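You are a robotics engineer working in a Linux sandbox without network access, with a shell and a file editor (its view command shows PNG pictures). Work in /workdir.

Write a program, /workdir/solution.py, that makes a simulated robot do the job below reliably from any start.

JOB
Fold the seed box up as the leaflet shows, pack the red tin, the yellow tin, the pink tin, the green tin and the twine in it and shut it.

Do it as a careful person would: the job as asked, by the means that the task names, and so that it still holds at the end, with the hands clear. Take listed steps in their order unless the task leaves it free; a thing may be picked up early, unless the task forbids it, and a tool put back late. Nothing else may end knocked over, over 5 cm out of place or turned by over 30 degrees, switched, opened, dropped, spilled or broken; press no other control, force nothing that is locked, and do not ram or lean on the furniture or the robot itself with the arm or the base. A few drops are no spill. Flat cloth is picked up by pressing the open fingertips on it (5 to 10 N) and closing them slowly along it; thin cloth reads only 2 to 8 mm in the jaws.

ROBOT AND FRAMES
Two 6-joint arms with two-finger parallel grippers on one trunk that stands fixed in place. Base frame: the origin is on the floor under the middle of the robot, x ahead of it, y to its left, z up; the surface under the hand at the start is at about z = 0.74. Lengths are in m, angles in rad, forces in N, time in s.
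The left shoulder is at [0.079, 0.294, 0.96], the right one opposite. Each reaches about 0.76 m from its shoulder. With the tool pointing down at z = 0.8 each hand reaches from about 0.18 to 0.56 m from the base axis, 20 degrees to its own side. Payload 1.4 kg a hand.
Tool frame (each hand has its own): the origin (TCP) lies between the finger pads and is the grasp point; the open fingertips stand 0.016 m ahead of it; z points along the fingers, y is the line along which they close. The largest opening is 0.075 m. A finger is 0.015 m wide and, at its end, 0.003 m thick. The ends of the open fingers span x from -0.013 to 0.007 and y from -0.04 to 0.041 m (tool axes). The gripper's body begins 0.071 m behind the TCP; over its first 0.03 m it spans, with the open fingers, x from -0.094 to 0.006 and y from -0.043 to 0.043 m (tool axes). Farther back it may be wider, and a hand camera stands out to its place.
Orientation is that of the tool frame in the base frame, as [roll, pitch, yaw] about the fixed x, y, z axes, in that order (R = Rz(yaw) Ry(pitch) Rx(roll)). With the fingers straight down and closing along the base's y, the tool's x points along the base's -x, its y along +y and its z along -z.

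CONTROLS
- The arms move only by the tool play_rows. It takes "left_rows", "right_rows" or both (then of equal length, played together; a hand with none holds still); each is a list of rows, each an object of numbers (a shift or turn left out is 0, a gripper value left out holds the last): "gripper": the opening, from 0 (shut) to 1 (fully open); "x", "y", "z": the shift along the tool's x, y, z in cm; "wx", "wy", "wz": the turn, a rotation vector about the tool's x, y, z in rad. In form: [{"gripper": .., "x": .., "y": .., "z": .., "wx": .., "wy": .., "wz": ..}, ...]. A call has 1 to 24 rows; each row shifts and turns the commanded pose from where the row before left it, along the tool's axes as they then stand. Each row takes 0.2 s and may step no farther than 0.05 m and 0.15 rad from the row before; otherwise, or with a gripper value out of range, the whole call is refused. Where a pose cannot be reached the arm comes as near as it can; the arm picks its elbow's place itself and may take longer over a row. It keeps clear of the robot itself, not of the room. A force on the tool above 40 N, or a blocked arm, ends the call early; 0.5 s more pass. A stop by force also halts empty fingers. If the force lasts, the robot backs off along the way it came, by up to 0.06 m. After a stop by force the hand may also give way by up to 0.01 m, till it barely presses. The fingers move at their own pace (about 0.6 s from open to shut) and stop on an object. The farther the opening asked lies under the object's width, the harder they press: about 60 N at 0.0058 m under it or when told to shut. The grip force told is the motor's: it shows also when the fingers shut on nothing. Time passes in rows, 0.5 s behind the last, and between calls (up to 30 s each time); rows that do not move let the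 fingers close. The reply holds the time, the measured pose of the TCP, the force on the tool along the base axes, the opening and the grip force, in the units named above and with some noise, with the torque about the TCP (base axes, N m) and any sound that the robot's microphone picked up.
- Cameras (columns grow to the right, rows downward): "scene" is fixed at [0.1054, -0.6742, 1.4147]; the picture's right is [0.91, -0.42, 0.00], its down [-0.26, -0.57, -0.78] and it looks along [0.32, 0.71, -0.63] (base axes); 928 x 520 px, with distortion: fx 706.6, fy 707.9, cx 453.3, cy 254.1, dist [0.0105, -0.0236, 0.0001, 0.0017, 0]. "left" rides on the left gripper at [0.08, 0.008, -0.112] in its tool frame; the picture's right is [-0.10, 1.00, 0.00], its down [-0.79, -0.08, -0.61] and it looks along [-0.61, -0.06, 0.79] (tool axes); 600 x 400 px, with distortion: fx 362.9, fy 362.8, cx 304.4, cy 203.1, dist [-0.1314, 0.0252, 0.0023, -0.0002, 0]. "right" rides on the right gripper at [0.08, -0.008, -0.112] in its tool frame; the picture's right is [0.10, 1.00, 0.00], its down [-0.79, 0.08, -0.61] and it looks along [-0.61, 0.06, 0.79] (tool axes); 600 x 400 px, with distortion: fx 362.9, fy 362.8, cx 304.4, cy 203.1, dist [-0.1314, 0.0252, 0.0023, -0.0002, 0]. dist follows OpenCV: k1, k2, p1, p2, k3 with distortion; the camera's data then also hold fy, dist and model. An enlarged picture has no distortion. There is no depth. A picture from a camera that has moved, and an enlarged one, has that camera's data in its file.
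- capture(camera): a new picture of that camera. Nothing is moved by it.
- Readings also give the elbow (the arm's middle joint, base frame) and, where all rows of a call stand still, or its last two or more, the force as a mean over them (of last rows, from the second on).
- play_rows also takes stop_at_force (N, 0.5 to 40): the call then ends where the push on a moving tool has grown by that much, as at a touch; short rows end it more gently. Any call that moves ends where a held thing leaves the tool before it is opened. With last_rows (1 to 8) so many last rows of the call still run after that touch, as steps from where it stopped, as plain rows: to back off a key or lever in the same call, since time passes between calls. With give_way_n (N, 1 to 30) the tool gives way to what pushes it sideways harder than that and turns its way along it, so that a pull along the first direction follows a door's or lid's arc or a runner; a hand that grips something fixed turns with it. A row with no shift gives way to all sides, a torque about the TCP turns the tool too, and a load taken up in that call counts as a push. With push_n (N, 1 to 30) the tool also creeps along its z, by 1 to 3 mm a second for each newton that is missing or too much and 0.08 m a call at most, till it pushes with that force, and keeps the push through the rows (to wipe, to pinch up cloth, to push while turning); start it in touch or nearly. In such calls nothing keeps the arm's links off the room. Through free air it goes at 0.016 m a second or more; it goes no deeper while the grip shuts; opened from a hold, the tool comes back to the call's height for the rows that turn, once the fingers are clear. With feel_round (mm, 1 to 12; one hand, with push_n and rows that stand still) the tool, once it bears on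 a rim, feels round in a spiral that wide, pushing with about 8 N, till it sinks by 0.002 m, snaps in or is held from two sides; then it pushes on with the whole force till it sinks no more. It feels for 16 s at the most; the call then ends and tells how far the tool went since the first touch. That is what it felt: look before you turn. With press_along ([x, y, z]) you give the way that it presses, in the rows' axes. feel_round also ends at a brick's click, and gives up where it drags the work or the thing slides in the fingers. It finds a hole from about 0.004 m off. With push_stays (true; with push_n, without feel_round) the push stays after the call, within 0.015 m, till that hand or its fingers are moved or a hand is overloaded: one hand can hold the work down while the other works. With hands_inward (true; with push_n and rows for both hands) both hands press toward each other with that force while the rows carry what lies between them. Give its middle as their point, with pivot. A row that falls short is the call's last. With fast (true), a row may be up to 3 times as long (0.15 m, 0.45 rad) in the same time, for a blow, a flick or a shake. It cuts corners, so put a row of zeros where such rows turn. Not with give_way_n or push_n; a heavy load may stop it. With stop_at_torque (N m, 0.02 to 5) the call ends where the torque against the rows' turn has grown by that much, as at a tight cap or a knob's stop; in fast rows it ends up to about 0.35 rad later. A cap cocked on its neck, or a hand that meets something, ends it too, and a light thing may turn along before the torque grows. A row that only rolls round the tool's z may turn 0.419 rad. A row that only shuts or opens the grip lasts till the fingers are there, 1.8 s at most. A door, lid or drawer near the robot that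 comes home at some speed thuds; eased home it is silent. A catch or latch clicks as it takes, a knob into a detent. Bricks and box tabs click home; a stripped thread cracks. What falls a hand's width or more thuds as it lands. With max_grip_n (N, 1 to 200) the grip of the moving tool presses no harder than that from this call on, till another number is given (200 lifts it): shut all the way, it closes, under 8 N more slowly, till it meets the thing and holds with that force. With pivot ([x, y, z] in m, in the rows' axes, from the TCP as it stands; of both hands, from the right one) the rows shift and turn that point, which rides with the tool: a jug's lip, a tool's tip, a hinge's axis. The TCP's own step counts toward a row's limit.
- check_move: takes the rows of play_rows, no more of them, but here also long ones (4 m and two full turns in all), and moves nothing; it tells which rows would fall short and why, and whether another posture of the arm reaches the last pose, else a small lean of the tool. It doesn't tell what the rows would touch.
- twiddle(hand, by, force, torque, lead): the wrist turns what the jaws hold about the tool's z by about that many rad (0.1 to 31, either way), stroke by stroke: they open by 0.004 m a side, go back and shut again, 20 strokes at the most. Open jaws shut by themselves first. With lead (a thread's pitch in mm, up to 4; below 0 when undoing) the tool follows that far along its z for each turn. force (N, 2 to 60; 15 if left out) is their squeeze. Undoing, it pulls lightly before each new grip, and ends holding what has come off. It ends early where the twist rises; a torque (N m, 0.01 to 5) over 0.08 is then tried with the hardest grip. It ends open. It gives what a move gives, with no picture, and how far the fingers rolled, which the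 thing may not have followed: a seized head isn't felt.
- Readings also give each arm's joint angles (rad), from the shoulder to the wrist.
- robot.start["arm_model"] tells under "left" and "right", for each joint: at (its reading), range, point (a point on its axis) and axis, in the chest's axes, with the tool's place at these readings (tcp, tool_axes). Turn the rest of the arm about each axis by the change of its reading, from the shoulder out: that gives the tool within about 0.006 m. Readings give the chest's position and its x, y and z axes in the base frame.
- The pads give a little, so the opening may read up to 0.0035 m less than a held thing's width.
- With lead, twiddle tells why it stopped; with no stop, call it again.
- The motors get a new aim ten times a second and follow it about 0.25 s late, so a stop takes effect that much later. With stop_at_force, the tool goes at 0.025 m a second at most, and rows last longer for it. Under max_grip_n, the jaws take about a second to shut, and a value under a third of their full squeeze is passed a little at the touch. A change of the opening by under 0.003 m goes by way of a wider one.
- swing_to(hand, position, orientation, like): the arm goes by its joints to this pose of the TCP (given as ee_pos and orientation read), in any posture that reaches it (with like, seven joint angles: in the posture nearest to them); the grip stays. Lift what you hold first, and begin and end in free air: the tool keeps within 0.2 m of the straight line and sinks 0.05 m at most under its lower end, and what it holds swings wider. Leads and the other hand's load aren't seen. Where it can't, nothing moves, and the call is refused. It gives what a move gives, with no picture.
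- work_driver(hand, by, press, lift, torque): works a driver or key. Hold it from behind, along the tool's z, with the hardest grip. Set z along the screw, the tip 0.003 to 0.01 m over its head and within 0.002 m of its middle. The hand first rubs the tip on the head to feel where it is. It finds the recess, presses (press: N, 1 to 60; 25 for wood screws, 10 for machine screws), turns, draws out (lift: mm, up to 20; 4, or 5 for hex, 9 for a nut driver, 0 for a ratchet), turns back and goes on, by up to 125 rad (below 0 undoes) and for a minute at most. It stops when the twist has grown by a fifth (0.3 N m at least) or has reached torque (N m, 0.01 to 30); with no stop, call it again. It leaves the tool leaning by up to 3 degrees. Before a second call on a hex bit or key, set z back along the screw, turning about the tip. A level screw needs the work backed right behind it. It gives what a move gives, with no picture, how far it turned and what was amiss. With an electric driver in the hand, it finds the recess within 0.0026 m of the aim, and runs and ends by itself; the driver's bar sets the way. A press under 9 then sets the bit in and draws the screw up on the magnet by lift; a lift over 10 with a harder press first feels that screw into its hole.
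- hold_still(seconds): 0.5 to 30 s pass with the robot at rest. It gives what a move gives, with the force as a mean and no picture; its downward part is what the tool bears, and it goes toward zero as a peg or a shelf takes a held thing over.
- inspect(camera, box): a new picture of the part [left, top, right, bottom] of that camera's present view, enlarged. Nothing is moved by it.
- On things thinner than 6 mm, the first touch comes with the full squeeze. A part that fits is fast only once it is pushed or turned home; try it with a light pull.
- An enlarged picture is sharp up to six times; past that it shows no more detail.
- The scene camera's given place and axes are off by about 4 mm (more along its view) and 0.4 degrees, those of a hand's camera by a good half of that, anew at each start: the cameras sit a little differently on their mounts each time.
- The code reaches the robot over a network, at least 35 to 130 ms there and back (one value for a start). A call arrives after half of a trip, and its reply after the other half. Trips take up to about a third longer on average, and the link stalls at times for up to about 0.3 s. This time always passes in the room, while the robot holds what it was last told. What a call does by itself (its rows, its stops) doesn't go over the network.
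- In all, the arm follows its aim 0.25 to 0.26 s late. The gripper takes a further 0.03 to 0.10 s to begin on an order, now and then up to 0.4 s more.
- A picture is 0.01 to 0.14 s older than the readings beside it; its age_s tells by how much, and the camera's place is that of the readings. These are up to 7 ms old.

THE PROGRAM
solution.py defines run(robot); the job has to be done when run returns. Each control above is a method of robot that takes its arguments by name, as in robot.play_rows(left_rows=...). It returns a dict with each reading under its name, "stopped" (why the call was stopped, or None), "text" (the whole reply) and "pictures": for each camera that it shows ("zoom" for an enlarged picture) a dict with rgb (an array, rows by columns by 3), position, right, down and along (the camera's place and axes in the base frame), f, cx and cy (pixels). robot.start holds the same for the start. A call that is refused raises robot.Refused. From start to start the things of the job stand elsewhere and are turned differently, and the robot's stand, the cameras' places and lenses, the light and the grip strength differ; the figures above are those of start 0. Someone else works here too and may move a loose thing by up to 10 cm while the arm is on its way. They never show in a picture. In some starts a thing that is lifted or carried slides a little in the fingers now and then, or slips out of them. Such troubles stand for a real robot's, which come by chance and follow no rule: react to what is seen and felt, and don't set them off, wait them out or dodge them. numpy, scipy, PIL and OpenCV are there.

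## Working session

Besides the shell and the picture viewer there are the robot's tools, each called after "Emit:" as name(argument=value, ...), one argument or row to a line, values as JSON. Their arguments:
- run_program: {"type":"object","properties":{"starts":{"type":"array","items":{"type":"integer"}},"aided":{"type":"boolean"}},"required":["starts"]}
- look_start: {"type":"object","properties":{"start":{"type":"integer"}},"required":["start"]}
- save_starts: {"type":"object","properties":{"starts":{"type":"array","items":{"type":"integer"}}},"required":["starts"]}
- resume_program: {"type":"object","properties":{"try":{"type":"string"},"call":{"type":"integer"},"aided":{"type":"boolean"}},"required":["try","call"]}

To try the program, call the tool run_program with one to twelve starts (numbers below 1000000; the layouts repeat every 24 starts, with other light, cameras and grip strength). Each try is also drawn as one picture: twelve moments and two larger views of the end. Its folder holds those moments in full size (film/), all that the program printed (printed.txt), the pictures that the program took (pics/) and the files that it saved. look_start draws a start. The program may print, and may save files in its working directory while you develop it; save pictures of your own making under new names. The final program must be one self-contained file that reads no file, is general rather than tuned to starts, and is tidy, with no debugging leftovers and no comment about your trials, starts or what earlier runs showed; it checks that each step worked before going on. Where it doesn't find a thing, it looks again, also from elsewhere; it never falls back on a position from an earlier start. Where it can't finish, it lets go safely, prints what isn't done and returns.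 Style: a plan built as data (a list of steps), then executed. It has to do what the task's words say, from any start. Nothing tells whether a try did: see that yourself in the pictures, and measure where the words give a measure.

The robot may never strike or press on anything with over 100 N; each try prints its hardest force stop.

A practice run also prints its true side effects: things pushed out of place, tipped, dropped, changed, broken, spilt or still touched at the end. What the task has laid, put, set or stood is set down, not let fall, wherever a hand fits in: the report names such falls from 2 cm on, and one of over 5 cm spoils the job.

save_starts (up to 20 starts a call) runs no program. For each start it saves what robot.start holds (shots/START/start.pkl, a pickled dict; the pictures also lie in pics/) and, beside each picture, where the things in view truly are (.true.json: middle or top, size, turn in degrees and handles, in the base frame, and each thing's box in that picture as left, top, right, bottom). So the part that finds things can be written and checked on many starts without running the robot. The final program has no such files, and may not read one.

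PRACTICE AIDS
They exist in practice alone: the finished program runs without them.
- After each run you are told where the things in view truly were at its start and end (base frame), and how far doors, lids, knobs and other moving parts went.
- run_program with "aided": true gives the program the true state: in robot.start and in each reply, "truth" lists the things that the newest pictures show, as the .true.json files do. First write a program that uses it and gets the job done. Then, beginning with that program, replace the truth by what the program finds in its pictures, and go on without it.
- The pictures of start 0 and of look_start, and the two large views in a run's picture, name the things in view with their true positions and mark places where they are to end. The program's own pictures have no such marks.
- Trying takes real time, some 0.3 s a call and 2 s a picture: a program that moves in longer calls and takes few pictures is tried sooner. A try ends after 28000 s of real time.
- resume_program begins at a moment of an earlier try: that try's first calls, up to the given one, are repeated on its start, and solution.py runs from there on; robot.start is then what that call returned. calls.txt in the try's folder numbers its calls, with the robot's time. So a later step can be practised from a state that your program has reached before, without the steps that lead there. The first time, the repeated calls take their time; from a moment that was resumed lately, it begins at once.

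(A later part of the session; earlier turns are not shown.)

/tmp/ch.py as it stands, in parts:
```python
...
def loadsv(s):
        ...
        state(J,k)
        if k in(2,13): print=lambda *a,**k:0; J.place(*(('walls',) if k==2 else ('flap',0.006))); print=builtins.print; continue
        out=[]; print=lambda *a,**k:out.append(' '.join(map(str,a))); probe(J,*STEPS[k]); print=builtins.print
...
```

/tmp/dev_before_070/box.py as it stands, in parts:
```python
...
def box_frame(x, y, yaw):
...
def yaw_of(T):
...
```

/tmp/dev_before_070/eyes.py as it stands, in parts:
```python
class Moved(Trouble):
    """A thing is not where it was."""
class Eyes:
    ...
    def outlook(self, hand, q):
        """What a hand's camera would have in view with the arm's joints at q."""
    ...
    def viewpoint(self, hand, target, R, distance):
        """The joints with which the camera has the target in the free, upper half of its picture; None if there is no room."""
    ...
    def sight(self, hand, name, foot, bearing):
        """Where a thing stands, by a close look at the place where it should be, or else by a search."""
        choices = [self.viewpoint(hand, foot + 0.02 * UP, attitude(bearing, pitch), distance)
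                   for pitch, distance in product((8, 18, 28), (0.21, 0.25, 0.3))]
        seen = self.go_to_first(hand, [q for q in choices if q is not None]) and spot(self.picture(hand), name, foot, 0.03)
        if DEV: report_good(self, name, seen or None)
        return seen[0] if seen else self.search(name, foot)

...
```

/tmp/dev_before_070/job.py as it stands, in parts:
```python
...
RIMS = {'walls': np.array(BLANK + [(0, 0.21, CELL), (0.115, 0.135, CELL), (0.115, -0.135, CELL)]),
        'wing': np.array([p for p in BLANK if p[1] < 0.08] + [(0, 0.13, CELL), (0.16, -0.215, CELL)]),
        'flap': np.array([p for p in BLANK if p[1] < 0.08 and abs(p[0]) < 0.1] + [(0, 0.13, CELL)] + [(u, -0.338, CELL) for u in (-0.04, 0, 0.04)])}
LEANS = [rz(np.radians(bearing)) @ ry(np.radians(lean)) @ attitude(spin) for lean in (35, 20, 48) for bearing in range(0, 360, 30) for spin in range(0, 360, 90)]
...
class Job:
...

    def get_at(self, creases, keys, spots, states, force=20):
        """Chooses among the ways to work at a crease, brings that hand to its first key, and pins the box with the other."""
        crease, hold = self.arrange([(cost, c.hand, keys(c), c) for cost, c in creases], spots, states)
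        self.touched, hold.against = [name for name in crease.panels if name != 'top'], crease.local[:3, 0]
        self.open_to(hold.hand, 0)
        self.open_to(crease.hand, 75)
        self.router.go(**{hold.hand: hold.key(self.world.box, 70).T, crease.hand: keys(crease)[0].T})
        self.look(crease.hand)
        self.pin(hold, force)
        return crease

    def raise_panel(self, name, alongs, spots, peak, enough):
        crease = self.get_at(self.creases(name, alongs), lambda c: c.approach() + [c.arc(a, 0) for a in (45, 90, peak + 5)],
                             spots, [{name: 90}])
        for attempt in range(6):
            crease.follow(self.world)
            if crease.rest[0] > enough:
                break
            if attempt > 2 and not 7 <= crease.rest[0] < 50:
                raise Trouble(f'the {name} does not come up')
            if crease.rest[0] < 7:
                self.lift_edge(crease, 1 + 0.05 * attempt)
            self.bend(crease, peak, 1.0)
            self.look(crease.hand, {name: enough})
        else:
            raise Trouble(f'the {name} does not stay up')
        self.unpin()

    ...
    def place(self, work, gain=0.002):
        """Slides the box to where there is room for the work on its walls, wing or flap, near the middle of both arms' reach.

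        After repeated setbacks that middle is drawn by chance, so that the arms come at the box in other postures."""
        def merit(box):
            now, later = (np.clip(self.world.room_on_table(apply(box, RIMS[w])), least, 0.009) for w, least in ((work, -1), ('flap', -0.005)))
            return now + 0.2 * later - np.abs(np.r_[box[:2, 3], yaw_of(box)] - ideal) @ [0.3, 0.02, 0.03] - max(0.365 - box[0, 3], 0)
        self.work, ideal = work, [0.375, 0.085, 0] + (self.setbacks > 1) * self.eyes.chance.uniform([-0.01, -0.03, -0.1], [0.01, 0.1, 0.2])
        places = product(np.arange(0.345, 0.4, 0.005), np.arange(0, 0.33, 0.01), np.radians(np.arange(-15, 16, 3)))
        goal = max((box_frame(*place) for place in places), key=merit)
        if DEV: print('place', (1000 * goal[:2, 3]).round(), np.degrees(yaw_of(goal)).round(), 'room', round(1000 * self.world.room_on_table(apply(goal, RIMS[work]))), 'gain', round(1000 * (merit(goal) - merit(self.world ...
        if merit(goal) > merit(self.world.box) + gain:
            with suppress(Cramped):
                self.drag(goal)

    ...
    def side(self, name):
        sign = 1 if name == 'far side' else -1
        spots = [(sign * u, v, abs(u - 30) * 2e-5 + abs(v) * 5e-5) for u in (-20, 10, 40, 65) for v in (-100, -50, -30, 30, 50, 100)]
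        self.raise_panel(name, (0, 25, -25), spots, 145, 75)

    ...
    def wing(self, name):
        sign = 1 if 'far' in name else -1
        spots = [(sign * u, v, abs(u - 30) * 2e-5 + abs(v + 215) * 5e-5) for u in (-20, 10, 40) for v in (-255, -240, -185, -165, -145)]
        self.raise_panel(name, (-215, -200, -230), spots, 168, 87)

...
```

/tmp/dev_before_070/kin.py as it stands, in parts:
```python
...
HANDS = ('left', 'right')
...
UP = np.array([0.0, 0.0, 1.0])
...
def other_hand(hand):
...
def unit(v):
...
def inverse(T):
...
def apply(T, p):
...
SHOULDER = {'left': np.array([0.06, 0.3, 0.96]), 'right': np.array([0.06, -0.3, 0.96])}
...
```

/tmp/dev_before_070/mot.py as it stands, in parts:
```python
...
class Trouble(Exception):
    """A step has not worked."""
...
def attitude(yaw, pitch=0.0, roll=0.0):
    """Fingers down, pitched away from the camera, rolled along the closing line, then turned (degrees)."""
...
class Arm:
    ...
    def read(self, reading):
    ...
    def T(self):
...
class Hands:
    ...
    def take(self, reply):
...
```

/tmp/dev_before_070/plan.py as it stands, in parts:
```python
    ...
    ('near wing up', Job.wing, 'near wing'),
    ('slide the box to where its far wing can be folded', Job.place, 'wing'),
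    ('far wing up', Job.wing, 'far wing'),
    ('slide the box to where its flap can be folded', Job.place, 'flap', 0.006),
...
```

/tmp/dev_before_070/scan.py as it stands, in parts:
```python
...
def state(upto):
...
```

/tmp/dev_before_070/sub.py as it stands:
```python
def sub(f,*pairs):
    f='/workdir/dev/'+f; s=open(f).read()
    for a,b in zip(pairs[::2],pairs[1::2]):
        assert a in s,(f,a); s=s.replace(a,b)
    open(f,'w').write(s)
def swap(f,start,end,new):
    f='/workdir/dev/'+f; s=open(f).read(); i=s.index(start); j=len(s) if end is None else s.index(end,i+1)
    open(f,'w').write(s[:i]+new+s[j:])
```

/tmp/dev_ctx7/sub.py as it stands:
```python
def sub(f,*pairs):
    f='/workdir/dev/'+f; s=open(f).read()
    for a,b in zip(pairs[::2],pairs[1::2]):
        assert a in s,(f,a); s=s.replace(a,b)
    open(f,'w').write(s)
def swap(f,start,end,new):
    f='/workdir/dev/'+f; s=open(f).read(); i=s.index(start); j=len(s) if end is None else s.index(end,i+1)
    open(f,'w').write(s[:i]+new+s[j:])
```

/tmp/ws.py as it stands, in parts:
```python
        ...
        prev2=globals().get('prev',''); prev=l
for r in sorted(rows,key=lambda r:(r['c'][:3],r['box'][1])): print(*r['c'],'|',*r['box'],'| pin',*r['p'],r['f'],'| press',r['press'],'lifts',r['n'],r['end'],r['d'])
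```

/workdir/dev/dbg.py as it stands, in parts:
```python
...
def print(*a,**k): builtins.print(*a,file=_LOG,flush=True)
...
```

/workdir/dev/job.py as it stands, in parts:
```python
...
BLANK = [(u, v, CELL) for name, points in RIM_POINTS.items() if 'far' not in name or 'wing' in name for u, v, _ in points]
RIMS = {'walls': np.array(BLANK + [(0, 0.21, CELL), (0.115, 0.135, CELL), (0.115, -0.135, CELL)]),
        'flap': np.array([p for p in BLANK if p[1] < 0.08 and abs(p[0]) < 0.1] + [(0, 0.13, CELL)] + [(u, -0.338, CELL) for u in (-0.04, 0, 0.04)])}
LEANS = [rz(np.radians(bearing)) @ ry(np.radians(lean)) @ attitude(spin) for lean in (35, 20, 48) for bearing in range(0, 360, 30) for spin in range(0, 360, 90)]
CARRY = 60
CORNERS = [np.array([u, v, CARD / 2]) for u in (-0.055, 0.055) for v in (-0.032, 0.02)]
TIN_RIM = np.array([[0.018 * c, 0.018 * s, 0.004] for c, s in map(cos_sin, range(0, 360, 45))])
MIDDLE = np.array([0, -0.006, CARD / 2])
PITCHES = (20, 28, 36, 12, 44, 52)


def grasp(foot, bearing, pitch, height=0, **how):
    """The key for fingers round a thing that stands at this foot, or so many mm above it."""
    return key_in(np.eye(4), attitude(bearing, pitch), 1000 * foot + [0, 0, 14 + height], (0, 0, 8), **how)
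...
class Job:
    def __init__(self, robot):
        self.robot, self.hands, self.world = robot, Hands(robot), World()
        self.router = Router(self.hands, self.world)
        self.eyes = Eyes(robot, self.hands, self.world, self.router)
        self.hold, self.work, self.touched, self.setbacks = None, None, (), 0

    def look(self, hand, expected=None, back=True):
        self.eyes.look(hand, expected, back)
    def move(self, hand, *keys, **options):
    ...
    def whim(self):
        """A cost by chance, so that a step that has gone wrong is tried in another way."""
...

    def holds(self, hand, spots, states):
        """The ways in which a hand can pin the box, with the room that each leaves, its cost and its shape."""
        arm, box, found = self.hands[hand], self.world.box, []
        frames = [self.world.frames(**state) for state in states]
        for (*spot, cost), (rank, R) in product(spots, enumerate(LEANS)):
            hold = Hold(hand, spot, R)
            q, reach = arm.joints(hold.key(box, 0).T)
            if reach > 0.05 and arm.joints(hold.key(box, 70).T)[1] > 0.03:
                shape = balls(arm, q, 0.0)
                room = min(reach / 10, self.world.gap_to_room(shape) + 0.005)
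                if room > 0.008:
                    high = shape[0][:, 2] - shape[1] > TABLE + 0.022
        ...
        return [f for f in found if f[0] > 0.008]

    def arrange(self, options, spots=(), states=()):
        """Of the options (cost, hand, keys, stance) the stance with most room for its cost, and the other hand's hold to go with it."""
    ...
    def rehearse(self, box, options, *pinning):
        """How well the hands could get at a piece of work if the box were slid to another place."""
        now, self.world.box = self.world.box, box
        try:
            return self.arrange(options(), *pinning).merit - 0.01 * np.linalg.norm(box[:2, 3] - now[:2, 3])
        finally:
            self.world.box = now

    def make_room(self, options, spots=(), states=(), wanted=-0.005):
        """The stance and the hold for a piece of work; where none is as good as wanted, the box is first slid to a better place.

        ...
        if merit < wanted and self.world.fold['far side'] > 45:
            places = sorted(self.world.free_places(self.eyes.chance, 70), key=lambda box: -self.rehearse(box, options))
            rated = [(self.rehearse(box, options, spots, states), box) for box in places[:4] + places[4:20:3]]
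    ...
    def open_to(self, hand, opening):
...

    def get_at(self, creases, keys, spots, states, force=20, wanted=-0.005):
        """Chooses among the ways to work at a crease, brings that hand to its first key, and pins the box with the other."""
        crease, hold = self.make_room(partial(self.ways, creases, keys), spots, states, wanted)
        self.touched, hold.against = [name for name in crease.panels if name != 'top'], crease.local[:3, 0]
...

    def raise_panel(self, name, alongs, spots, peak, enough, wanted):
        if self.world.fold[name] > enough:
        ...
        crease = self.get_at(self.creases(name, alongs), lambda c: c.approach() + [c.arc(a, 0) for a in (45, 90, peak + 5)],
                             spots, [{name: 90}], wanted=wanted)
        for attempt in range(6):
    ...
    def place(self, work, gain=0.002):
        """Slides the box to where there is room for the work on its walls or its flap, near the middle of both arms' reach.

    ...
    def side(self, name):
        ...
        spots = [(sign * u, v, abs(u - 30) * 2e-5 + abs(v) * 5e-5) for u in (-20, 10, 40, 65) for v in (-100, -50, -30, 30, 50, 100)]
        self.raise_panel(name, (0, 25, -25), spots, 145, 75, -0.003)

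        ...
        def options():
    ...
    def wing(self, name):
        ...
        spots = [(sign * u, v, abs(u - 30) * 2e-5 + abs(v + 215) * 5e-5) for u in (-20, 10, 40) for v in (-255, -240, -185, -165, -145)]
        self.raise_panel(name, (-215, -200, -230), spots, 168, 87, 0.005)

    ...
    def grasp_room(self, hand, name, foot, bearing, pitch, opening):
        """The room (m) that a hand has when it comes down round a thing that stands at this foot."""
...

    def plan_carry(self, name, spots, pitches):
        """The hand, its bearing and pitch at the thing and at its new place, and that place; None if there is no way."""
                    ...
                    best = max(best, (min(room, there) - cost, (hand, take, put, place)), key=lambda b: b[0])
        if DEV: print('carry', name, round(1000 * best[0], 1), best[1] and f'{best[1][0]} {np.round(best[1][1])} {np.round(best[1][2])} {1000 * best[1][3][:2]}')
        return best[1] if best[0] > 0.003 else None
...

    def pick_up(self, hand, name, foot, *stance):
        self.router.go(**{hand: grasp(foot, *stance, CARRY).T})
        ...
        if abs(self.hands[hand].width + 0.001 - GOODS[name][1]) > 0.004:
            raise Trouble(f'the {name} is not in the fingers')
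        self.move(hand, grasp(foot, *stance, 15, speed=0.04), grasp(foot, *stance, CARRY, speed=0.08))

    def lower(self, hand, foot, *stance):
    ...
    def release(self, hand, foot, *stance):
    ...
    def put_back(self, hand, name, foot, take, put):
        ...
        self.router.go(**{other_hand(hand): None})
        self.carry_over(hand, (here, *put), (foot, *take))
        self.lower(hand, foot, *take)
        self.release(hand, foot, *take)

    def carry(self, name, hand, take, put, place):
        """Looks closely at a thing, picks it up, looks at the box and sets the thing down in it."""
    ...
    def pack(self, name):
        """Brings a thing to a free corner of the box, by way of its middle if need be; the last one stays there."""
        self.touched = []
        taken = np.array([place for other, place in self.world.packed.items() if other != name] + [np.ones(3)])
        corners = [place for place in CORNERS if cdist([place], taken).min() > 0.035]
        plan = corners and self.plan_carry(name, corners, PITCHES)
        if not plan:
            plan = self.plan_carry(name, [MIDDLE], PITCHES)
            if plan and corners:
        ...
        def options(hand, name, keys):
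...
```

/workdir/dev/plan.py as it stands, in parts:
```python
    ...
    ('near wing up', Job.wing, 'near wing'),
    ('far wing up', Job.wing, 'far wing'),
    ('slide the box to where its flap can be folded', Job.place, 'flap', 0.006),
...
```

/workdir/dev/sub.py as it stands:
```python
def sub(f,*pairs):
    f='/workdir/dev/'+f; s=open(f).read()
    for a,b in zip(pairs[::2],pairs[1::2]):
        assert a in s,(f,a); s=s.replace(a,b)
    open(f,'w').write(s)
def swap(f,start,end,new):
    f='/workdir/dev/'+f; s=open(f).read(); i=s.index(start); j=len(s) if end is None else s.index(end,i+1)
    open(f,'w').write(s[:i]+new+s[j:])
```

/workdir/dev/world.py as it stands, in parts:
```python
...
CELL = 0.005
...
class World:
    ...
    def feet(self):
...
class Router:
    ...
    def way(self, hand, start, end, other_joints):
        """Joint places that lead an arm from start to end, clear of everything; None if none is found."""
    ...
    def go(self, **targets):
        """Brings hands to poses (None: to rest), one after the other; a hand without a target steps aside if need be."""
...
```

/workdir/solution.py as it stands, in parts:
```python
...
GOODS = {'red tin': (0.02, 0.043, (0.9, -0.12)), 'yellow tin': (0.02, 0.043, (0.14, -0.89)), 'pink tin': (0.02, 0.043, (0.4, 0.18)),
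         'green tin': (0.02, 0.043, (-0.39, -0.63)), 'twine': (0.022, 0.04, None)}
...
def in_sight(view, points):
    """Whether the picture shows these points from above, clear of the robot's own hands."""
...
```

```bash
cd /workdir; sed -i "s/print(\*r\['c'\],'|'/print(r['sc'],*r['c'],'|'/" /tmp/ws.py; python3 /tmp/ws.py 10 | sort -n | cut -c1-120 | awk '{$1=$1};1' | sed 's/ | pin//; s/| press//; s/lifts//'; echo; python3 /tmp/ws.py 3 | sort -n | grep -v "lifts [01] ok"; python3 /tmp/ws.py 1 | sort -n | grep -v "lifts [01] ok"
```

```text
-10 r 1 30 -215 | 388 135 -12 -10 -145 -18   0 right hand out of reach, approach 062_0
-8 l -1 30 -200 | 395 124 -10 20 -255 -19  -17  1 ok 063_30
-8 r 1 0 -230 | 372 130 -6 20 -165 -15  -17  1 ok 062_6
-6 r 1 15 -230 | 359 199 7 20 -165 -16  -16  1 ok 062_4
-6 r 1 30 -230 | 378 144 -8 20 -165 -19  -19  1 ok 063_24
-5 l -1 30 -200 | 387 141 -1 -10 -255 -17   0 force 067_58
-4 r 1 30 -230 | 365 255 2 -40 -145 -19   0 ok 067_49
-4 r 1 30 -230 | 378 144 -8 20 -165 -19   0 right hand out of reach, approach 063_24
-4 r 1 30 -230 | 383 231 -6 20 -165 -19  -15  1 ok 067_57
-3 l -1 30 -200 | 383 133 -2 20 -240 -16  -18  1 ok 067_54
-3 r 1 30 -230 | 369 245 1 20 -165 -19  -16  1 ok 064_28
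-3 r 1 30 -230 | 376 134 -7 20 -165 -18  -21  1 ok 062_0
-3 r 1 30 -230 | 395 239 -5 20 -165 -17  -20  1 ok 063_33
-2 r -1 -15 -215 | 353 66 0 20 -165 -19   0 force 066_27
-2 r 1 30 -230 | 379 94 -1 -10 -145 -17  -19  1 ok 062_8
-2 r 1 30 -230 | 390 94 -2 -10 -145 -17  -23  1 ok 063_32
-2 r 1 30 -230 | 392 135 -4 -10 -145 -18  -20  1 ok 062_10
-1 r 1 30 -230 | 402 129 -10 20 -165 -21   0 force 067_58
0 r -1 -15 -215 | 353 66 0 20 -145 -18  -20  1 ok 066_27
0 r -1 -30 -200 | 384 21 -5 -40 -145 -17  -19  1 ok 067_55
0 r 1 30 -230 | 367 255 1 20 -165 -19  -18  1 ok 063_25
0 r 1 30 -230 | 367 258 2 20 -165 -19  -16  1 ok 066_25
0 r 1 30 -230 | 369 241 2 20 -165 -19  -16  1 ok 067_52
0 r 1 30 -230 | 369 250 1 20 -165 -19  -16  1 ok 063_28
0 r 1 30 -230 | 369 258 3 20 -165 -19  -16  1 ok 064_25
0 r 1 30 -230 | 370 248 -3 20 -165 -19  -17  1 ok 062_1
0 r 1 30 -230 | 372 259 0 20 -165 -19  -22  1 blocked 067_49
0 r 1 30 -230 | 374 255 0 20 -185 -17  -16  1 ok 066_28
0 r 1 30 -230 | 384 244 -7 20 -165 -18  -16  1 ok 066_33
1 l -1 30 -200 | 395 193 -3 -40 -255 -17  -16  1 ok 063_34
1 r -1 -30 -230 | 380 95 -2 -10 -165 -17  -18  1 ok 062_5
2 l -1 30 -200 | 382 165 1 20 -255 -12  -17  1 ok 067_56
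2 r -1 -15 -215 | 372 24 2 -40 -165 -16  -19  1 ok 067_50
2 r -1 -15 -230 | 381 146 5 20 -165 -19  -18  1 ok 067_48
2 r -1 -15 -230 | 386 152 8 20 -145 -20  -18  1 ok 067_58
3 l -1 30 -200 | 378 162 3 -10 -255 -15  -16  1 ok 067_53
3 r -1 -30 -215 | 368 41 1 -40 -165 -17  -23  1 ok 062_2
4 r -1 -15 -215 | 379 30 6 -40 -165 -16  -17  1 ok 062_7
4 r -1 -15 -215 | 380 34 5 -40 -165 -16  -18  2 ok 064_31
4 r -1 -15 -215 | 383 33 6 -40 -165 -16  -17  1 ok 066_31
4 r -1 -15 -230 | 375 45 4 -40 -165 -17  -20  1 ok 063_35
4 r -1 -30 -215 | 369 47 -1 -40 -165 -18  -25  1 force 062_2
5 r -1 -15 -230 | 366 73 1 -10 -165 -17  -20  1 ok 067_51
6 r -1 -15 -230 | 368 46 1 -10 -165 -17  -19  1 ok 063_26
6 r -1 -30 -230 | 382 54 -2 -10 -165 -16  -19  1 ok 067_59
7 r -1 -15 -230 | 380 99 4 -10 -165 -18  -17  1 ok 063_29
8 r -1 -15 -230 | 361 54 1 -10 -165 -18  -20  1 ok 066_35
8 r -1 -15 -230 | 365 73 2 -10 -165 -17   0 force 067_51
8 r -1 -15 -230 | 366 52 3 -10 -165 -17  -20  1 ok 064_35
8 r -1 -15 -230 | 368 35 2 -10 -165 -15  -18  1 ok 064_27
8 r -1 -15 -230 | 372 47 5 -10 -165 -17  -20  1 ok 062_11
8 r -1 -15 -230 | 373 35 1 -10 -165 -16  -19  1 ok 062_3

6 l 1 0 25 | 381 223 -4 | pin -40 -100 -17 | press -18 lifts 1  the box has shifted  067_57
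12 r 1 0 -25 | 373 92 0 | pin -40 100 -18 | press -16 lifts 1  the box has shifted  067_53
-20 l 1 30 25 | 226 241 6 | pin 40 -50 -13 | press  lifts 0  the box has shifted  062_9
-7 l 1 30 25 | 305 -9 0 | pin 40 -50 -12 | press -12 lifts 1  the box has shifted  062_3
-4 l -1 -15 25 | 264 254 1 | pin -20 -50 -12 | press -16 lifts 1  the box has shifted  062_9
0 l -1 0 25 | 298 263 -3 | pin 10 -30 -9 | press -15 lifts 1  the box has shifted  062_9
1 l -1 -30 25 | 271 97 -4 | pin 10 -50 -15 | press  lifts 0  the far side does not stay up  062_0
1 l 1 30 25 | 263 232 22 | pin -20 -50 -11 | press -15 lifts 1 force 067_52
3 l -1 0 25 | 298 263 -3 | pin 40 -100 -14 | press  lifts 0 force 063_33
4 l -1 -30 0 | 290 97 -7 | pin -20 -50 -16 | press -15 lifts 1  the box has shifted  062_0
4 l 1 30 25 | 339 122 18 | pin -20 -50 -15 | press -14 lifts 2 ok 062_8
5 l -1 0 25 | 329 241 -26 | pin 40 -100 -14 | press -16 lifts 2 ok 064_25
5 l -1 0 25 | 329 241 -26 | pin 40 -100 -15 | press -16 lifts 2 ok 066_25
6 l -1 0 25 | 322 252 5 | pin -20 -100 -12 | press -20 lifts 3  the far side does not come up  067_52
6 l 1 0 25 | 296 245 16 | pin -20 -100 -11 | press -19 lifts 1  the box has shifted  067_52
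6 r -1 30 -25 | 344 137 -23 | pin 10 50 -20 | press -11 lifts 1 blocked 065_30
7 l -1 0 25 | 357 262 1 | pin -20 -50 -14 | press -15 lifts 1  the box has shifted  067_52
10 l 1 0 25 | 339 122 18 | pin -20 -100 -16 | press -16 lifts 1  the box has shifted  067_56
11 r -1 0 -25 | 331 62 -30 | pin 10 100 -20 | press -17 lifts 2 ok 063_35
12 l -1 0 25 | 392 126 -19 | pin -20 -50 -19 | press -15 lifts 2 ok 067_58
12 l 1 0 25 | 305 -9 0 | pin 40 -100 -18 | press -14 lifts 1  the box has shifted  063_27
12 l 1 0 25 | 305 -9 0 | pin 40 -100 -18 | press -15 lifts 1  the box has shifted  066_27
12 r -1 0 -25 | 295 17 -24 | pin -20 100 -18 | press -15 lifts 1  the box has shifted  066_31
13 l 1 0 25 | 305 -9 0 | pin 40 -100 -18 | press -14 lifts 1  the box has shifted  065_27
```

```bash
cd /workdir; cat > /tmp/e3.py <<'E'
exec(open('/workdir/dev/sub.py').read())
sub('job.py',"        'flap': np.array([p for p in BLANK","        'wing': np.array([p for p in BLANK if p[1] < 0.08] + [(0, 0.13, CELL), (0.16, -0.215, CELL)]),\n        'flap': np.array([p for p in BLANK",
"on its walls or its flap,","on its walls, wing or flap,",
"peak, enough, wanted):","peak, enough):",", wanted=wanted)",")","spots, 145, 75, -0.003)","spots, 145, 75)","spots, 168, 87, 0.005)","spots, 168, 87)",
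"force=20, wanted=-0.005)","force=20)","spots, states, wanted)","spots, states)",
"            return self.arrange(options(), *pinning).merit - 0.01 * np.linalg.norm(box[:2, 3] - now[:2, 3])\n",
"""            way = inverse(now) @ box
            return min(self.arrange(options(), *pinning).merit, 0.012) - 0.02 * np.linalg.norm(way[:2, 3]) - 0.008 * abs(yaw_of(way))
""",
"if the box were slid to another place.","if the box were slid to another place, less the cost of the way there.")
swap('job.py','    def make_room(self','            places = sorted(self.world.free','''    def make_room(self, options, spots=(), states=()):
        """The stance and the hold for a piece of work; where there is no good one, the box is first slid to a better place.

        After repeated setbacks the present place counts for less."""
        best = self.arrange(options(), spots, states)
        merit = best.merit - 0.008 * max(self.setbacks - (3 if self.work else 1), 0)
        if merit < -0.004 and self.world.fold['far side'] > 45:
''')
sub('plan.py',"    ('far wing up'","    ('slide the box to where its far wing can be folded', Job.place, 'wing'),\n    ('far wing up'")
E
python3 /tmp/e3.py; dev/mk d1; sed -i "s/if k in(2,13): print=lambda \*a,\*\*k:0; J.place(\*(('walls',) if k==2 else ('flap',0.006)))/if k in(2,11,13): print=lambda *a,**k:0; J.place(*PLAN[k][2:])/" /tmp/ch.py
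export OMP_NUM_THREADS=1; (python3 /tmp/ch.py 1,2,3,6,8,9,10,11,12,13,14,20 13 14 15 17 18 19 20 21 48 49 > /tmp/a1 2>&1 &  python3 /tmp/ch.py 1,2,3,6,8,9,10,11,12,13,14,20 50 51 52 53 54 55 56 57 58 59 > /tmp/a2 2>&1; wait); cat /tmp/a1 /tmp/a2
```

```text
13 1:10l0 >(420 110 0) 3:9l0 >(368 142 -2) 6:17l0 8:5l15 9:10l0 >(375 131 18) 10:14r0 >(375 100 0) 12:-0r0 14:16r0 20:20r0 cpu 66
14 1:-2r30 >(425 140 0) 3:9l0 >(401 186 1) 6:15l0 8:3l15 9:6l0 10:-3r30 >(375 140 0) 12:4r-30 14:18r0 20:20r0 cpu 27
15 1:7l-15 >(370 150 6) 3:10l0 6:17l0 8:4l15 9:7l0 10:4l30 >(375 170 0) 12:2l30 14:15r0 20:20r0 cpu 19
17 1:8l0 >(375 80 -6) 3:6l-30 6:7r0 8:5l15 9:10l0 >(295 129 17) 10:16r0 >(375 90 -12) 12:-3r30 >(375 90 0) 14:14r15 20:20r0 cpu 53
18 1:5r30 >(365 180 0) 3:-1l0 6:16l0 8:3l15 9:6l0 >(440 232 -17) 10:9l-15 >(375 230 0) 12:0l30 14:14r15 20:20r0 cpu 74
19 1:11l0 >(375 20 0) 3:11l0 6:18r0 8:7l15 9:12l0 10:2r-15 >(375 80 0) 12:2r-30 14:18r0 20:20r0 cpu 17
20 1:13r0 >(375 30 -9) 3:12r0 6:18r0 8:6l15 9:12l0 >(325 137 15) 10:15r0 >(375 110 -6) 12:-3r30 14:19r0 20:20r0 cpu 51
21 1:11l0 >(380 130 0) 3:10l0 6:9l0 8:4l15 9:8l0 10:-4l30 12:3r-15 14:9r0 20:20r0 cpu 14
48 1:9l-15 >(375 150 9) 3:10l0 6:17l0 8:6l15 9:10l0 10:10r-15 >(375 170 0) 12:2r-30 14:15r15 20:20r0 cpu 19
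49 1:5l0 >(375 250 3) 3:1l0 6:18l0 8:2l15 9:6l0 10:-4r15 12:-1l30 14:9r30 20:20r0 cpu 12
50 1:13r0 >(375 20 0) 3:7r0 6:18r0 8:9l15 9:14l0 10:2r-15 >(375 80 0) 12:2r0 14:19r0 20:20r0 cpu 17
51 1:13l0 >(365 30 0) 3:4r0 6:18r0 8:8l15 9:14l0 10:6r-15 >(375 60 -3) 12:2r-30 14:18r0 20:20r0 cpu 16
52 1:7l0 >(375 240 3) 3:2l0 6:17l0 8:2l15 9:6l0 10:-0r30 12:-1r30 14:6r15 20:20r0 cpu 13
53 1:9l-15 >(380 90 0) 3:9r0 >(357 116 1) 6:16l0 8:5l15 9:10l0 10:-1r-30 >(375 90 0) 12:2r0 14:13r0 20:20r0 cpu 34
54 1:6r30 >(370 130 0) 3:6l0 6:16l0 8:4l15 9:8l0 >(304 122 15) 10:16r0 >(375 150 -6) 12:-3r30 14:18r0 20:20r0 cpu 70
55 1:12r0 >(375 20 0) 3:10l0 6:18r0 8:8l15 9:13l0 10:2r-15 >(375 80 0) 12:4r-30 14:19r0 20:20r0 cpu 19
56 1:10l0 >(375 90 0) 3:12l0 >(339 111 -1) 6:17l0 8:3l15 9:8l0 >(321 66 13) 10:14r0 >(375 90 0) 12:2r-30 14:17r0 20:20r0 cpu 74
57 1:3l0 >(375 240 3) 3:9l0 6:16l0 8:2l15 9:6l0 >(413 298 3) 10:1l30 >(375 270 0) 12:-2r30 14:9r30 20:20r0 cpu 64
58 1:12l0 >(375 150 0) 3:11l0 6:16l0 8:3l15 9:6l0 10:-2r30 12:-1r-30 14:17r0 20:20r0 cpu 17
59 1:11r0 >(375 60 6) 3:10l0 6:1r-15 8:9l15 9:14l0 10:8r-15 >(375 80 0) 12:2r0 14:19r0 20:20r0 cpu 18
```

```bash
cd /workdir; cat > /tmp/e4.py <<'E'
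exec(open('/workdir/dev/sub.py').read())
swap('job.py','    def plan_carry(self','        if DEV: print(\'carry\'','''    def grasp_stance(self, hand, name, foot, pitch, opening):
        """The room, the bearing and the pitch of the best way in which a hand so pitched comes down round a thing."""
        natural = np.degrees(np.arctan2(*(foot - SHOULDER[hand])[1::-1]))
        return max((min(self.grasp_room(hand, name, foot, natural + turn, pitch, opening), 0.008) - 1e-5 * abs(turn) - self.whim() / 3, natural + turn, pitch)
                   for turn in range(-90, 91, 15))

    def plan_carry(self, name, spots):
        """The hand, its bearing and pitch at the thing and at its new place, and that place; None if there is no way."""
        foot, best = self.world.feet()[name], (0.0, None)
        for hand, pitch in product(HANDS, PITCHES):
            room, *take = self.grasp_stance(hand, name, foot, pitch, 60)
            for rank, place in enumerate(spots):
                cost = 2e-4 * rank + 2e-5 * abs(pitch - 20)
                if room - cost > best[0]:
                    there, *put = self.grasp_stance(hand, name, apply(self.world.box, place), pitch, 44)
                    best = max(best, (min(room, there) - cost, (hand, take, put, place)), key=lambda b: b[0])
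''')
sub('job.py',", PITCHES)\n        if not plan",")\n        if not plan","[MIDDLE], PITCHES)","[MIDDLE])")
sub('job.py','    def pick_up(self, hand','    def seize(self, hand',
"""            raise Trouble(f'the {name} is not in the fingers')
        self.move(hand, grasp(foot, *stance, 15, speed=0.04), grasp(foot, *stance, CARRY, speed=0.08))
""","""            raise Trouble(f'the {name} is not in the fingers')
""")
swap('job.py','    def carry(self','        try:\n            self.carry_over','''    def find(self, hand, name, bearing):
        """Looks closely at a thing, to make sure that it stands where it was seen last."""
        before = self.world.feet()[name]
        self.open_to(hand, 75)
        self.router.go(**{other_hand(hand): None})
        foot = self.world.goods[name] = self.eyes.sight(hand, name, before, bearing)
        self.world.packed.pop(name, None)
        if np.linalg.norm(foot - before) > 0.012:
            raise Moved(f'the {name} has shifted')
        return foot

    def draw_near(self, name):
        """Draws the tray a little nearer, with a thing that is out of reach, by sliding a neighbour against the tray's rim."""
        goods = self.world.goods
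        on_tray = [other for other in goods if other not in self.world.packed]
        ways = [(*self.grasp_stance(hand, other, goods[other], pitch, 60), hand, other) for other, hand, pitch in product(on_tray, HANDS, PITCHES)
                if 0 < np.linalg.norm(goods[other] - goods[name]) < 0.15]
        ways = [(room - 0.1 * np.linalg.norm(goods[way[-1]] - goods[name]), *way) for room, *way in ways if room > 0.003]
        if not ways or not self.pulls:
            raise Trouble(f'the {name} is out of reach')
        _, *take, hand, other = max(ways)
        foot = self.find(hand, other, take[0])
        row = unit(goods[name] - foot)
        inward = np.cross(UP, row) * np.sign(row[1])
        self.seize(hand, other, foot, *take)
        pull, slack = self.pulls.pop(0)
        self.move(hand, grasp(foot + pull * inward, *take, push=2 * inward - UP, speed=0.03, rest=2))
        self.release(hand, foot + pull * inward, *take)
        for thing in on_tray:
            goods[thing] = goods[thing] + inward * (pull if thing == other else (pull - slack) * (1 + (goods[thing] - foot) @ row / 0.18))
        goods[name] = self.eyes.sight(hand, name, goods[name], take[0])

    def carry(self, name, hand, take, put, place):
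        """Looks closely at a thing, picks it up, looks at the box and sets the thing down in it."""
        foot = self.find(hand, name, take[0])
        self.seize(hand, name, foot, *take)
        self.move(hand, grasp(foot, *take, 15, speed=0.04), grasp(foot, *take, CARRY, speed=0.08))
''')
sub('job.py',"""        self.touched = []
        taken =""","""        self.touched = []
        while min(np.linalg.norm((self.world.feet()[name] - shoulder)[:2]) for shoulder in SHOULDER.values()) > REACH:
            self.draw_near(name)
        taken =""",
"PITCHES = (20, 28, 36, 12, 44, 52)\n","""PITCHES = (20, 28, 36, 12, 44, 52)
REACH = 0.7
# The pulls (m) that the tray may be given without ending out of place, each with the slack between thing and rim.
PULLS = ((0.038, 0.008), (0.012, 0))
""",
"= None, None, (), 0\n","= None, None, (), 0\n        self.pulls = list(PULLS)\n")
E
python3 /tmp/e4.py; grep -n "PITCHES" dev/job.py; dev/mk d1; cat > /tmp/pk.py <<'E'
exec(open('/tmp/ch.py').read().split("if __name__=='__main__':\n  for s")[0])
for s,y in ((13,.1),(14,.14)):
    J=loadsv(s); state(J,15); J.world.box=box_frame(.375,y,0)
    for n in GOODS:
        f=J.world.goods[n]; print(s,n,(1000*f).round(),[round(1000*np.linalg.norm((f-S)[:2])) for S in SHOULDER.values()],[[round(1000*J.grasp_stance(h,n,f,p,60)[0],1) for p in (36,44,48,52,56)] for h in HANDS])
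J=loadsv(13); state(J,15); J.world.box=box_frame(.375,.1,0); f0=J.world.goods['red tin'].copy()
for d in (0.01,0.02,0.03,0.04,0.05,0.06):
    f=J.world.goods['red tin']=f0+d*np.array([-.967,.253,0]); print(d,[round(1000*np.linalg.norm((f-S)[:2])) for S in SHOULDER.values()],[[round(1000*J.grasp_stance(h,'red tin',f,p,60)[0],1) for p in (36,44,48,52,56)] for h in HANDS])
    J.plan_carry('red tin',CORNERS); J.plan_carry('red tin',[MIDDLE])
    for h in HANDS:
        b=np.degrees(np.arctan2(*(f-SHOULDER[h])[1::-1])); print('  views',h,sum(J.eyes.viewpoint(h,f+.02*UP,attitude(b,p),dd) is not None for p,dd in product((8,18,28),(.21,.25,.3))),end='')
    print()
E
python3 /tmp/pk.py | sed 's/np.float64//g; s/-1000.0/x/g; s/[()]//g'
```

```text
175:PITCHES = (20, 28, 36, 12, 44, 52)
735:        for hand, pitch in product(HANDS, PITCHES):
813:        ways = [(*self.grasp_stance(hand, other, goods[other], pitch, 60), hand, other) for other, hand, pitch in product(on_tray, HANDS, PITCHES)
13 red tin [727.  25. 745.] [722, 742] [[x, x, x, x, x], [x, x, x, x, x]]
13 yellow tin [713. -40. 745.] [736, 703] [[x, x, x, x, x], [x, x, x, x, x]]
13 pink tin [ 699. -105.  745.] [756, 668] [[x, x, x, x, x], [x, x, 6.5, 7.8, -2.1]]
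13 green tin [ 685. -170.  745.] [782, 638] [[x, x, x, x, x], [x, 8.0, 7.8, 7.7, -2.1]]
13 twine [ 667. -235.  745.] [809, 610] [[x, x, x, x, x], [7.8, 7.8, 7.8, 7.7, -2.2]]
14 red tin [648. -55. 745.] [686, 637] [[x, x, x, 7.8, -2.1], [x, 8.0, 8.0, 8.0, -2.1]]
14 yellow tin [668.   8. 745.] [674, 681] [[x, x, 8.0, 7.7, -2.1], [x, x, 5.6, 8.0, -2.1]]
14 pink tin [689.  70. 745.] [670, 730] [[x, x, 8.0, 8.0, -2.1], [x, x, x, x, x]]
14 green tin [706. 136. 745.] [666, 780] [[x, 6.7, 8.0, 8.0, -2.1], [x, x, x, x, x]]
14 twine [730. 195. 745.] [678, 833] [[x, x, 5.0, 7.8, -2.1], [x, x, x, x, x]]
0.01 [712, 735] [[x, x, x, x, -2.1], [x, x, x, x, x]]
carry red tin 0.0 None
carry red tin 0.0 None
  views left 0  views right 0
0.02 [702, 727] [[x, x, x, 6.9, -2.1], [x, x, x, x, x]]
carry red tin 4.2 left [-23.  52.] [-102.   52.] [-55. -32.]
carry red tin 5.9 left [-23.  52.] [-18.  52.] [ 0. -6.]
  views left 0  views right 0
0.03 [692, 720] [[x, x, x, 8.0, -2.1], [x, x, x, x, x]]
carry red tin 4.2 left [-23.  52.] [-102.   52.] [-55. -32.]
carry red tin 5.9 left [-23.  52.] [-18.  52.] [ 0. -6.]
  views left 0  views right 0
0.04 [682, 712] [[x, x, 8.0, 8.0, -2.1], [x, x, x, x, x]]
carry red tin 4.2 left [-23.  52.] [-102.   52.] [-55. -32.]
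carry red tin 5.9 left [-23.  52.] [-18.  52.] [ 0. -6.]
  views left 1  views right 0
0.05 [672, 705] [[x, 8.0, 8.0, 8.0, -2.1], [x, x, x, x, x]]
carry red tin 6.0 left [-23.  44.] [64. 44.] [55. 20.]
carry red tin 7.4 left [-23.  44.] [-18.  44.] [ 0. -6.]
  views left 1  views right 0
0.06 [662, 698] [[x, 8.0, 8.0, 8.0, -2.1], [x, x, x, x, -2.1]]
carry red tin 6.0 left [-23.  44.] [64. 44.] [55. 20.]
carry red tin 7.4 left [-23.  44.] [-18.  44.] [ 0. -6.]
  views left 1  views right 0
```

```bash
cd /workdir; cat > /tmp/e5.py <<'E'
exec(open('/workdir/dev/sub.py').read())
swap('job.py','    def draw_near(self','    def carry(self','''    def well_in_reach(self, name):
        foot = self.world.goods[name] + [0.008, 0, 0]
        return any(self.grasp_stance(hand, name, foot, pitch, 60)[0] > -1 for pitch, hand in product(PITCHES[::-1], HANDS))

    def draw_near(self, name, on_tray):
        """Draws the tray a little nearer, and with it a thing that is too far off, by sliding a neighbour against its rim."""
        goods = self.world.goods
        neighbours = sorted((other for other in on_tray if other != name), key=lambda other: np.linalg.norm(goods[other] - goods[name]))
        for other, pitch, hand in product(neighbours[:2], PITCHES, HANDS):
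            room, *take = self.grasp_stance(hand, other, goods[other], pitch, 60)
            if room > 0.005:
                break
        else:
            return
        foot = self.find(hand, other, take[0])
        row = unit(goods[name] - foot)
        inward = np.cross(UP, row) * np.sign(row[1])
        self.seize(hand, other, foot, *take)
        pull, slack = self.pulls.pop(0)
        for thing in on_tray:
            goods[thing] = goods[thing] + inward * (pull if thing == other else (pull - slack) * (1 + (goods[thing] - foot) @ row / 0.5))
        self.move(hand, grasp(goods[other], *take, push=2 * inward - UP, speed=0.03, rest=2))
        self.release(hand, goods[other], *take)
        goods[name] = self.eyes.sight(hand, name, goods[name], take[0])

''')
sub('job.py',"""        self.touched = []
        while min(np.linalg.norm((self.world.feet()[name] - shoulder)[:2]) for shoulder in SHOULDER.values()) > REACH:
            self.draw_near(name)
""","""        self.touched, on_tray = [], [other for other in GOODS if other not in self.world.packed]
        for other in on_tray:
            if self.pulls and not self.well_in_reach(other):
                self.draw_near(other, on_tray)
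""","REACH = 0.7\n","")
sub('eyes.py',"product((8, 18, 28), (0.21, 0.25, 0.3))","product((8, 18, 28, 38, 48), (0.21, 0.25, 0.3))")
E
python3 /tmp/e5.py; dev/mk d1; cat > /tmp/pk.py <<'E'
exec(open('/tmp/ch.py').read().split("if __name__=='__main__':\n  for s")[0])
for f in sorted(glob.glob('/workdir/dev/sv/*')):
    s=f[-6:-4]; J=loadsv(s); state(J,15); J.world.box=box_frame(.375,.12,0); print(s,[n for n in GOODS if not J.well_in_reach(n)],end='; ')
J=loadsv(13); state(J,15); J.world.box=box_frame(.375,.1,0); f0=J.world.goods['red tin'].copy(); print()
for d in (0,0.02,0.03,0.04,0.06,0.1,.15):
    f=f0+d*np.array([-.967,.253,0])
    for h in HANDS:
        b=np.degrees(np.arctan2(*(f-SHOULDER[h])[1::-1])); L=[]
        for p,dd in product((8,18,28,38,48),(.21,.25,.3)):
            q=J.eyes.viewpoint(h,f+.02*UP,attitude(b,p),dd)
            if q is not None: v=J.eyes.outlook(h,q); w=v.T[:3,3]-f-.02*UP; L.append((p,dd,round(np.degrees(np.arcsin(w[2]/np.linalg.norm(w)))),bool(in_sight(v,(f+.02*UP+TIN_RIM)[None]).all())))
        print(d,h,L[:4])
E
python3 /tmp/pk.py
```

```text
13 ['red tin', 'yellow tin']; 14 []; 15 []; 17 []; 18 []; 19 []; 20 []; 21 []; 48 []; 49 []; 50 []; 51 []; 52 []; 53 []; 54 []; 55 []; 56 []; 57 []; 58 []; 59 []; 
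0 left [(38, 0.3, 28, True), (48, 0.21, 18, False), (48, 0.25, 18, False), (48, 0.3, 18, False)]
0 right [(38, 0.3, 28, True)]
0.02 left [(38, 0.25, 28, True), (38, 0.3, 28, True), (48, 0.21, 18, False), (48, 0.25, 18, False)]
0.02 right [(38, 0.3, 28, True)]
0.03 left [(38, 0.25, 28, True), (38, 0.3, 28, True), (48, 0.21, 18, False), (48, 0.25, 18, False)]
0.03 right [(38, 0.3, 28, True), (48, 0.21, 18, False)]
0.04 left [(28, 0.3, 38, True), (38, 0.21, 28, True), (38, 0.25, 28, True), (38, 0.3, 28, True)]
0.04 right [(38, 0.3, 28, True)]
0.06 left [(28, 0.3, 38, True), (38, 0.21, 28, True), (38, 0.25, 28, True), (38, 0.3, 28, True)]
0.06 right [(38, 0.3, 28, True)]
0.1 left [(28, 0.21, 38, True), (28, 0.25, 38, True), (28, 0.3, 38, True), (38, 0.21, 28, True)]
0.1 right [(28, 0.3, 38, True), (38, 0.25, 28, True), (38, 0.3, 28, True)]
0.15 left [(18, 0.21, 48, True), (18, 0.25, 48, True), (18, 0.3, 48, True), (28, 0.21, 38, True)]
0.15 right [(28, 0.25, 38, True), (28, 0.3, 38, True), (38, 0.3, 28, True)]
```

```bash
cd /workdir; sed -i 's/product((8, 18, 28, 38, 48), /product((8, 18, 28, 33, 38), /' dev/eyes.py; dev/mk d1; df -h /workdir | tail -1; free -m | head -2
```

```text
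/dev/vda        252G   14G   68G  17% /
               total        used        free      shared  buff/cache   available
Mem:            3984         345        3184          13         699        3639
```

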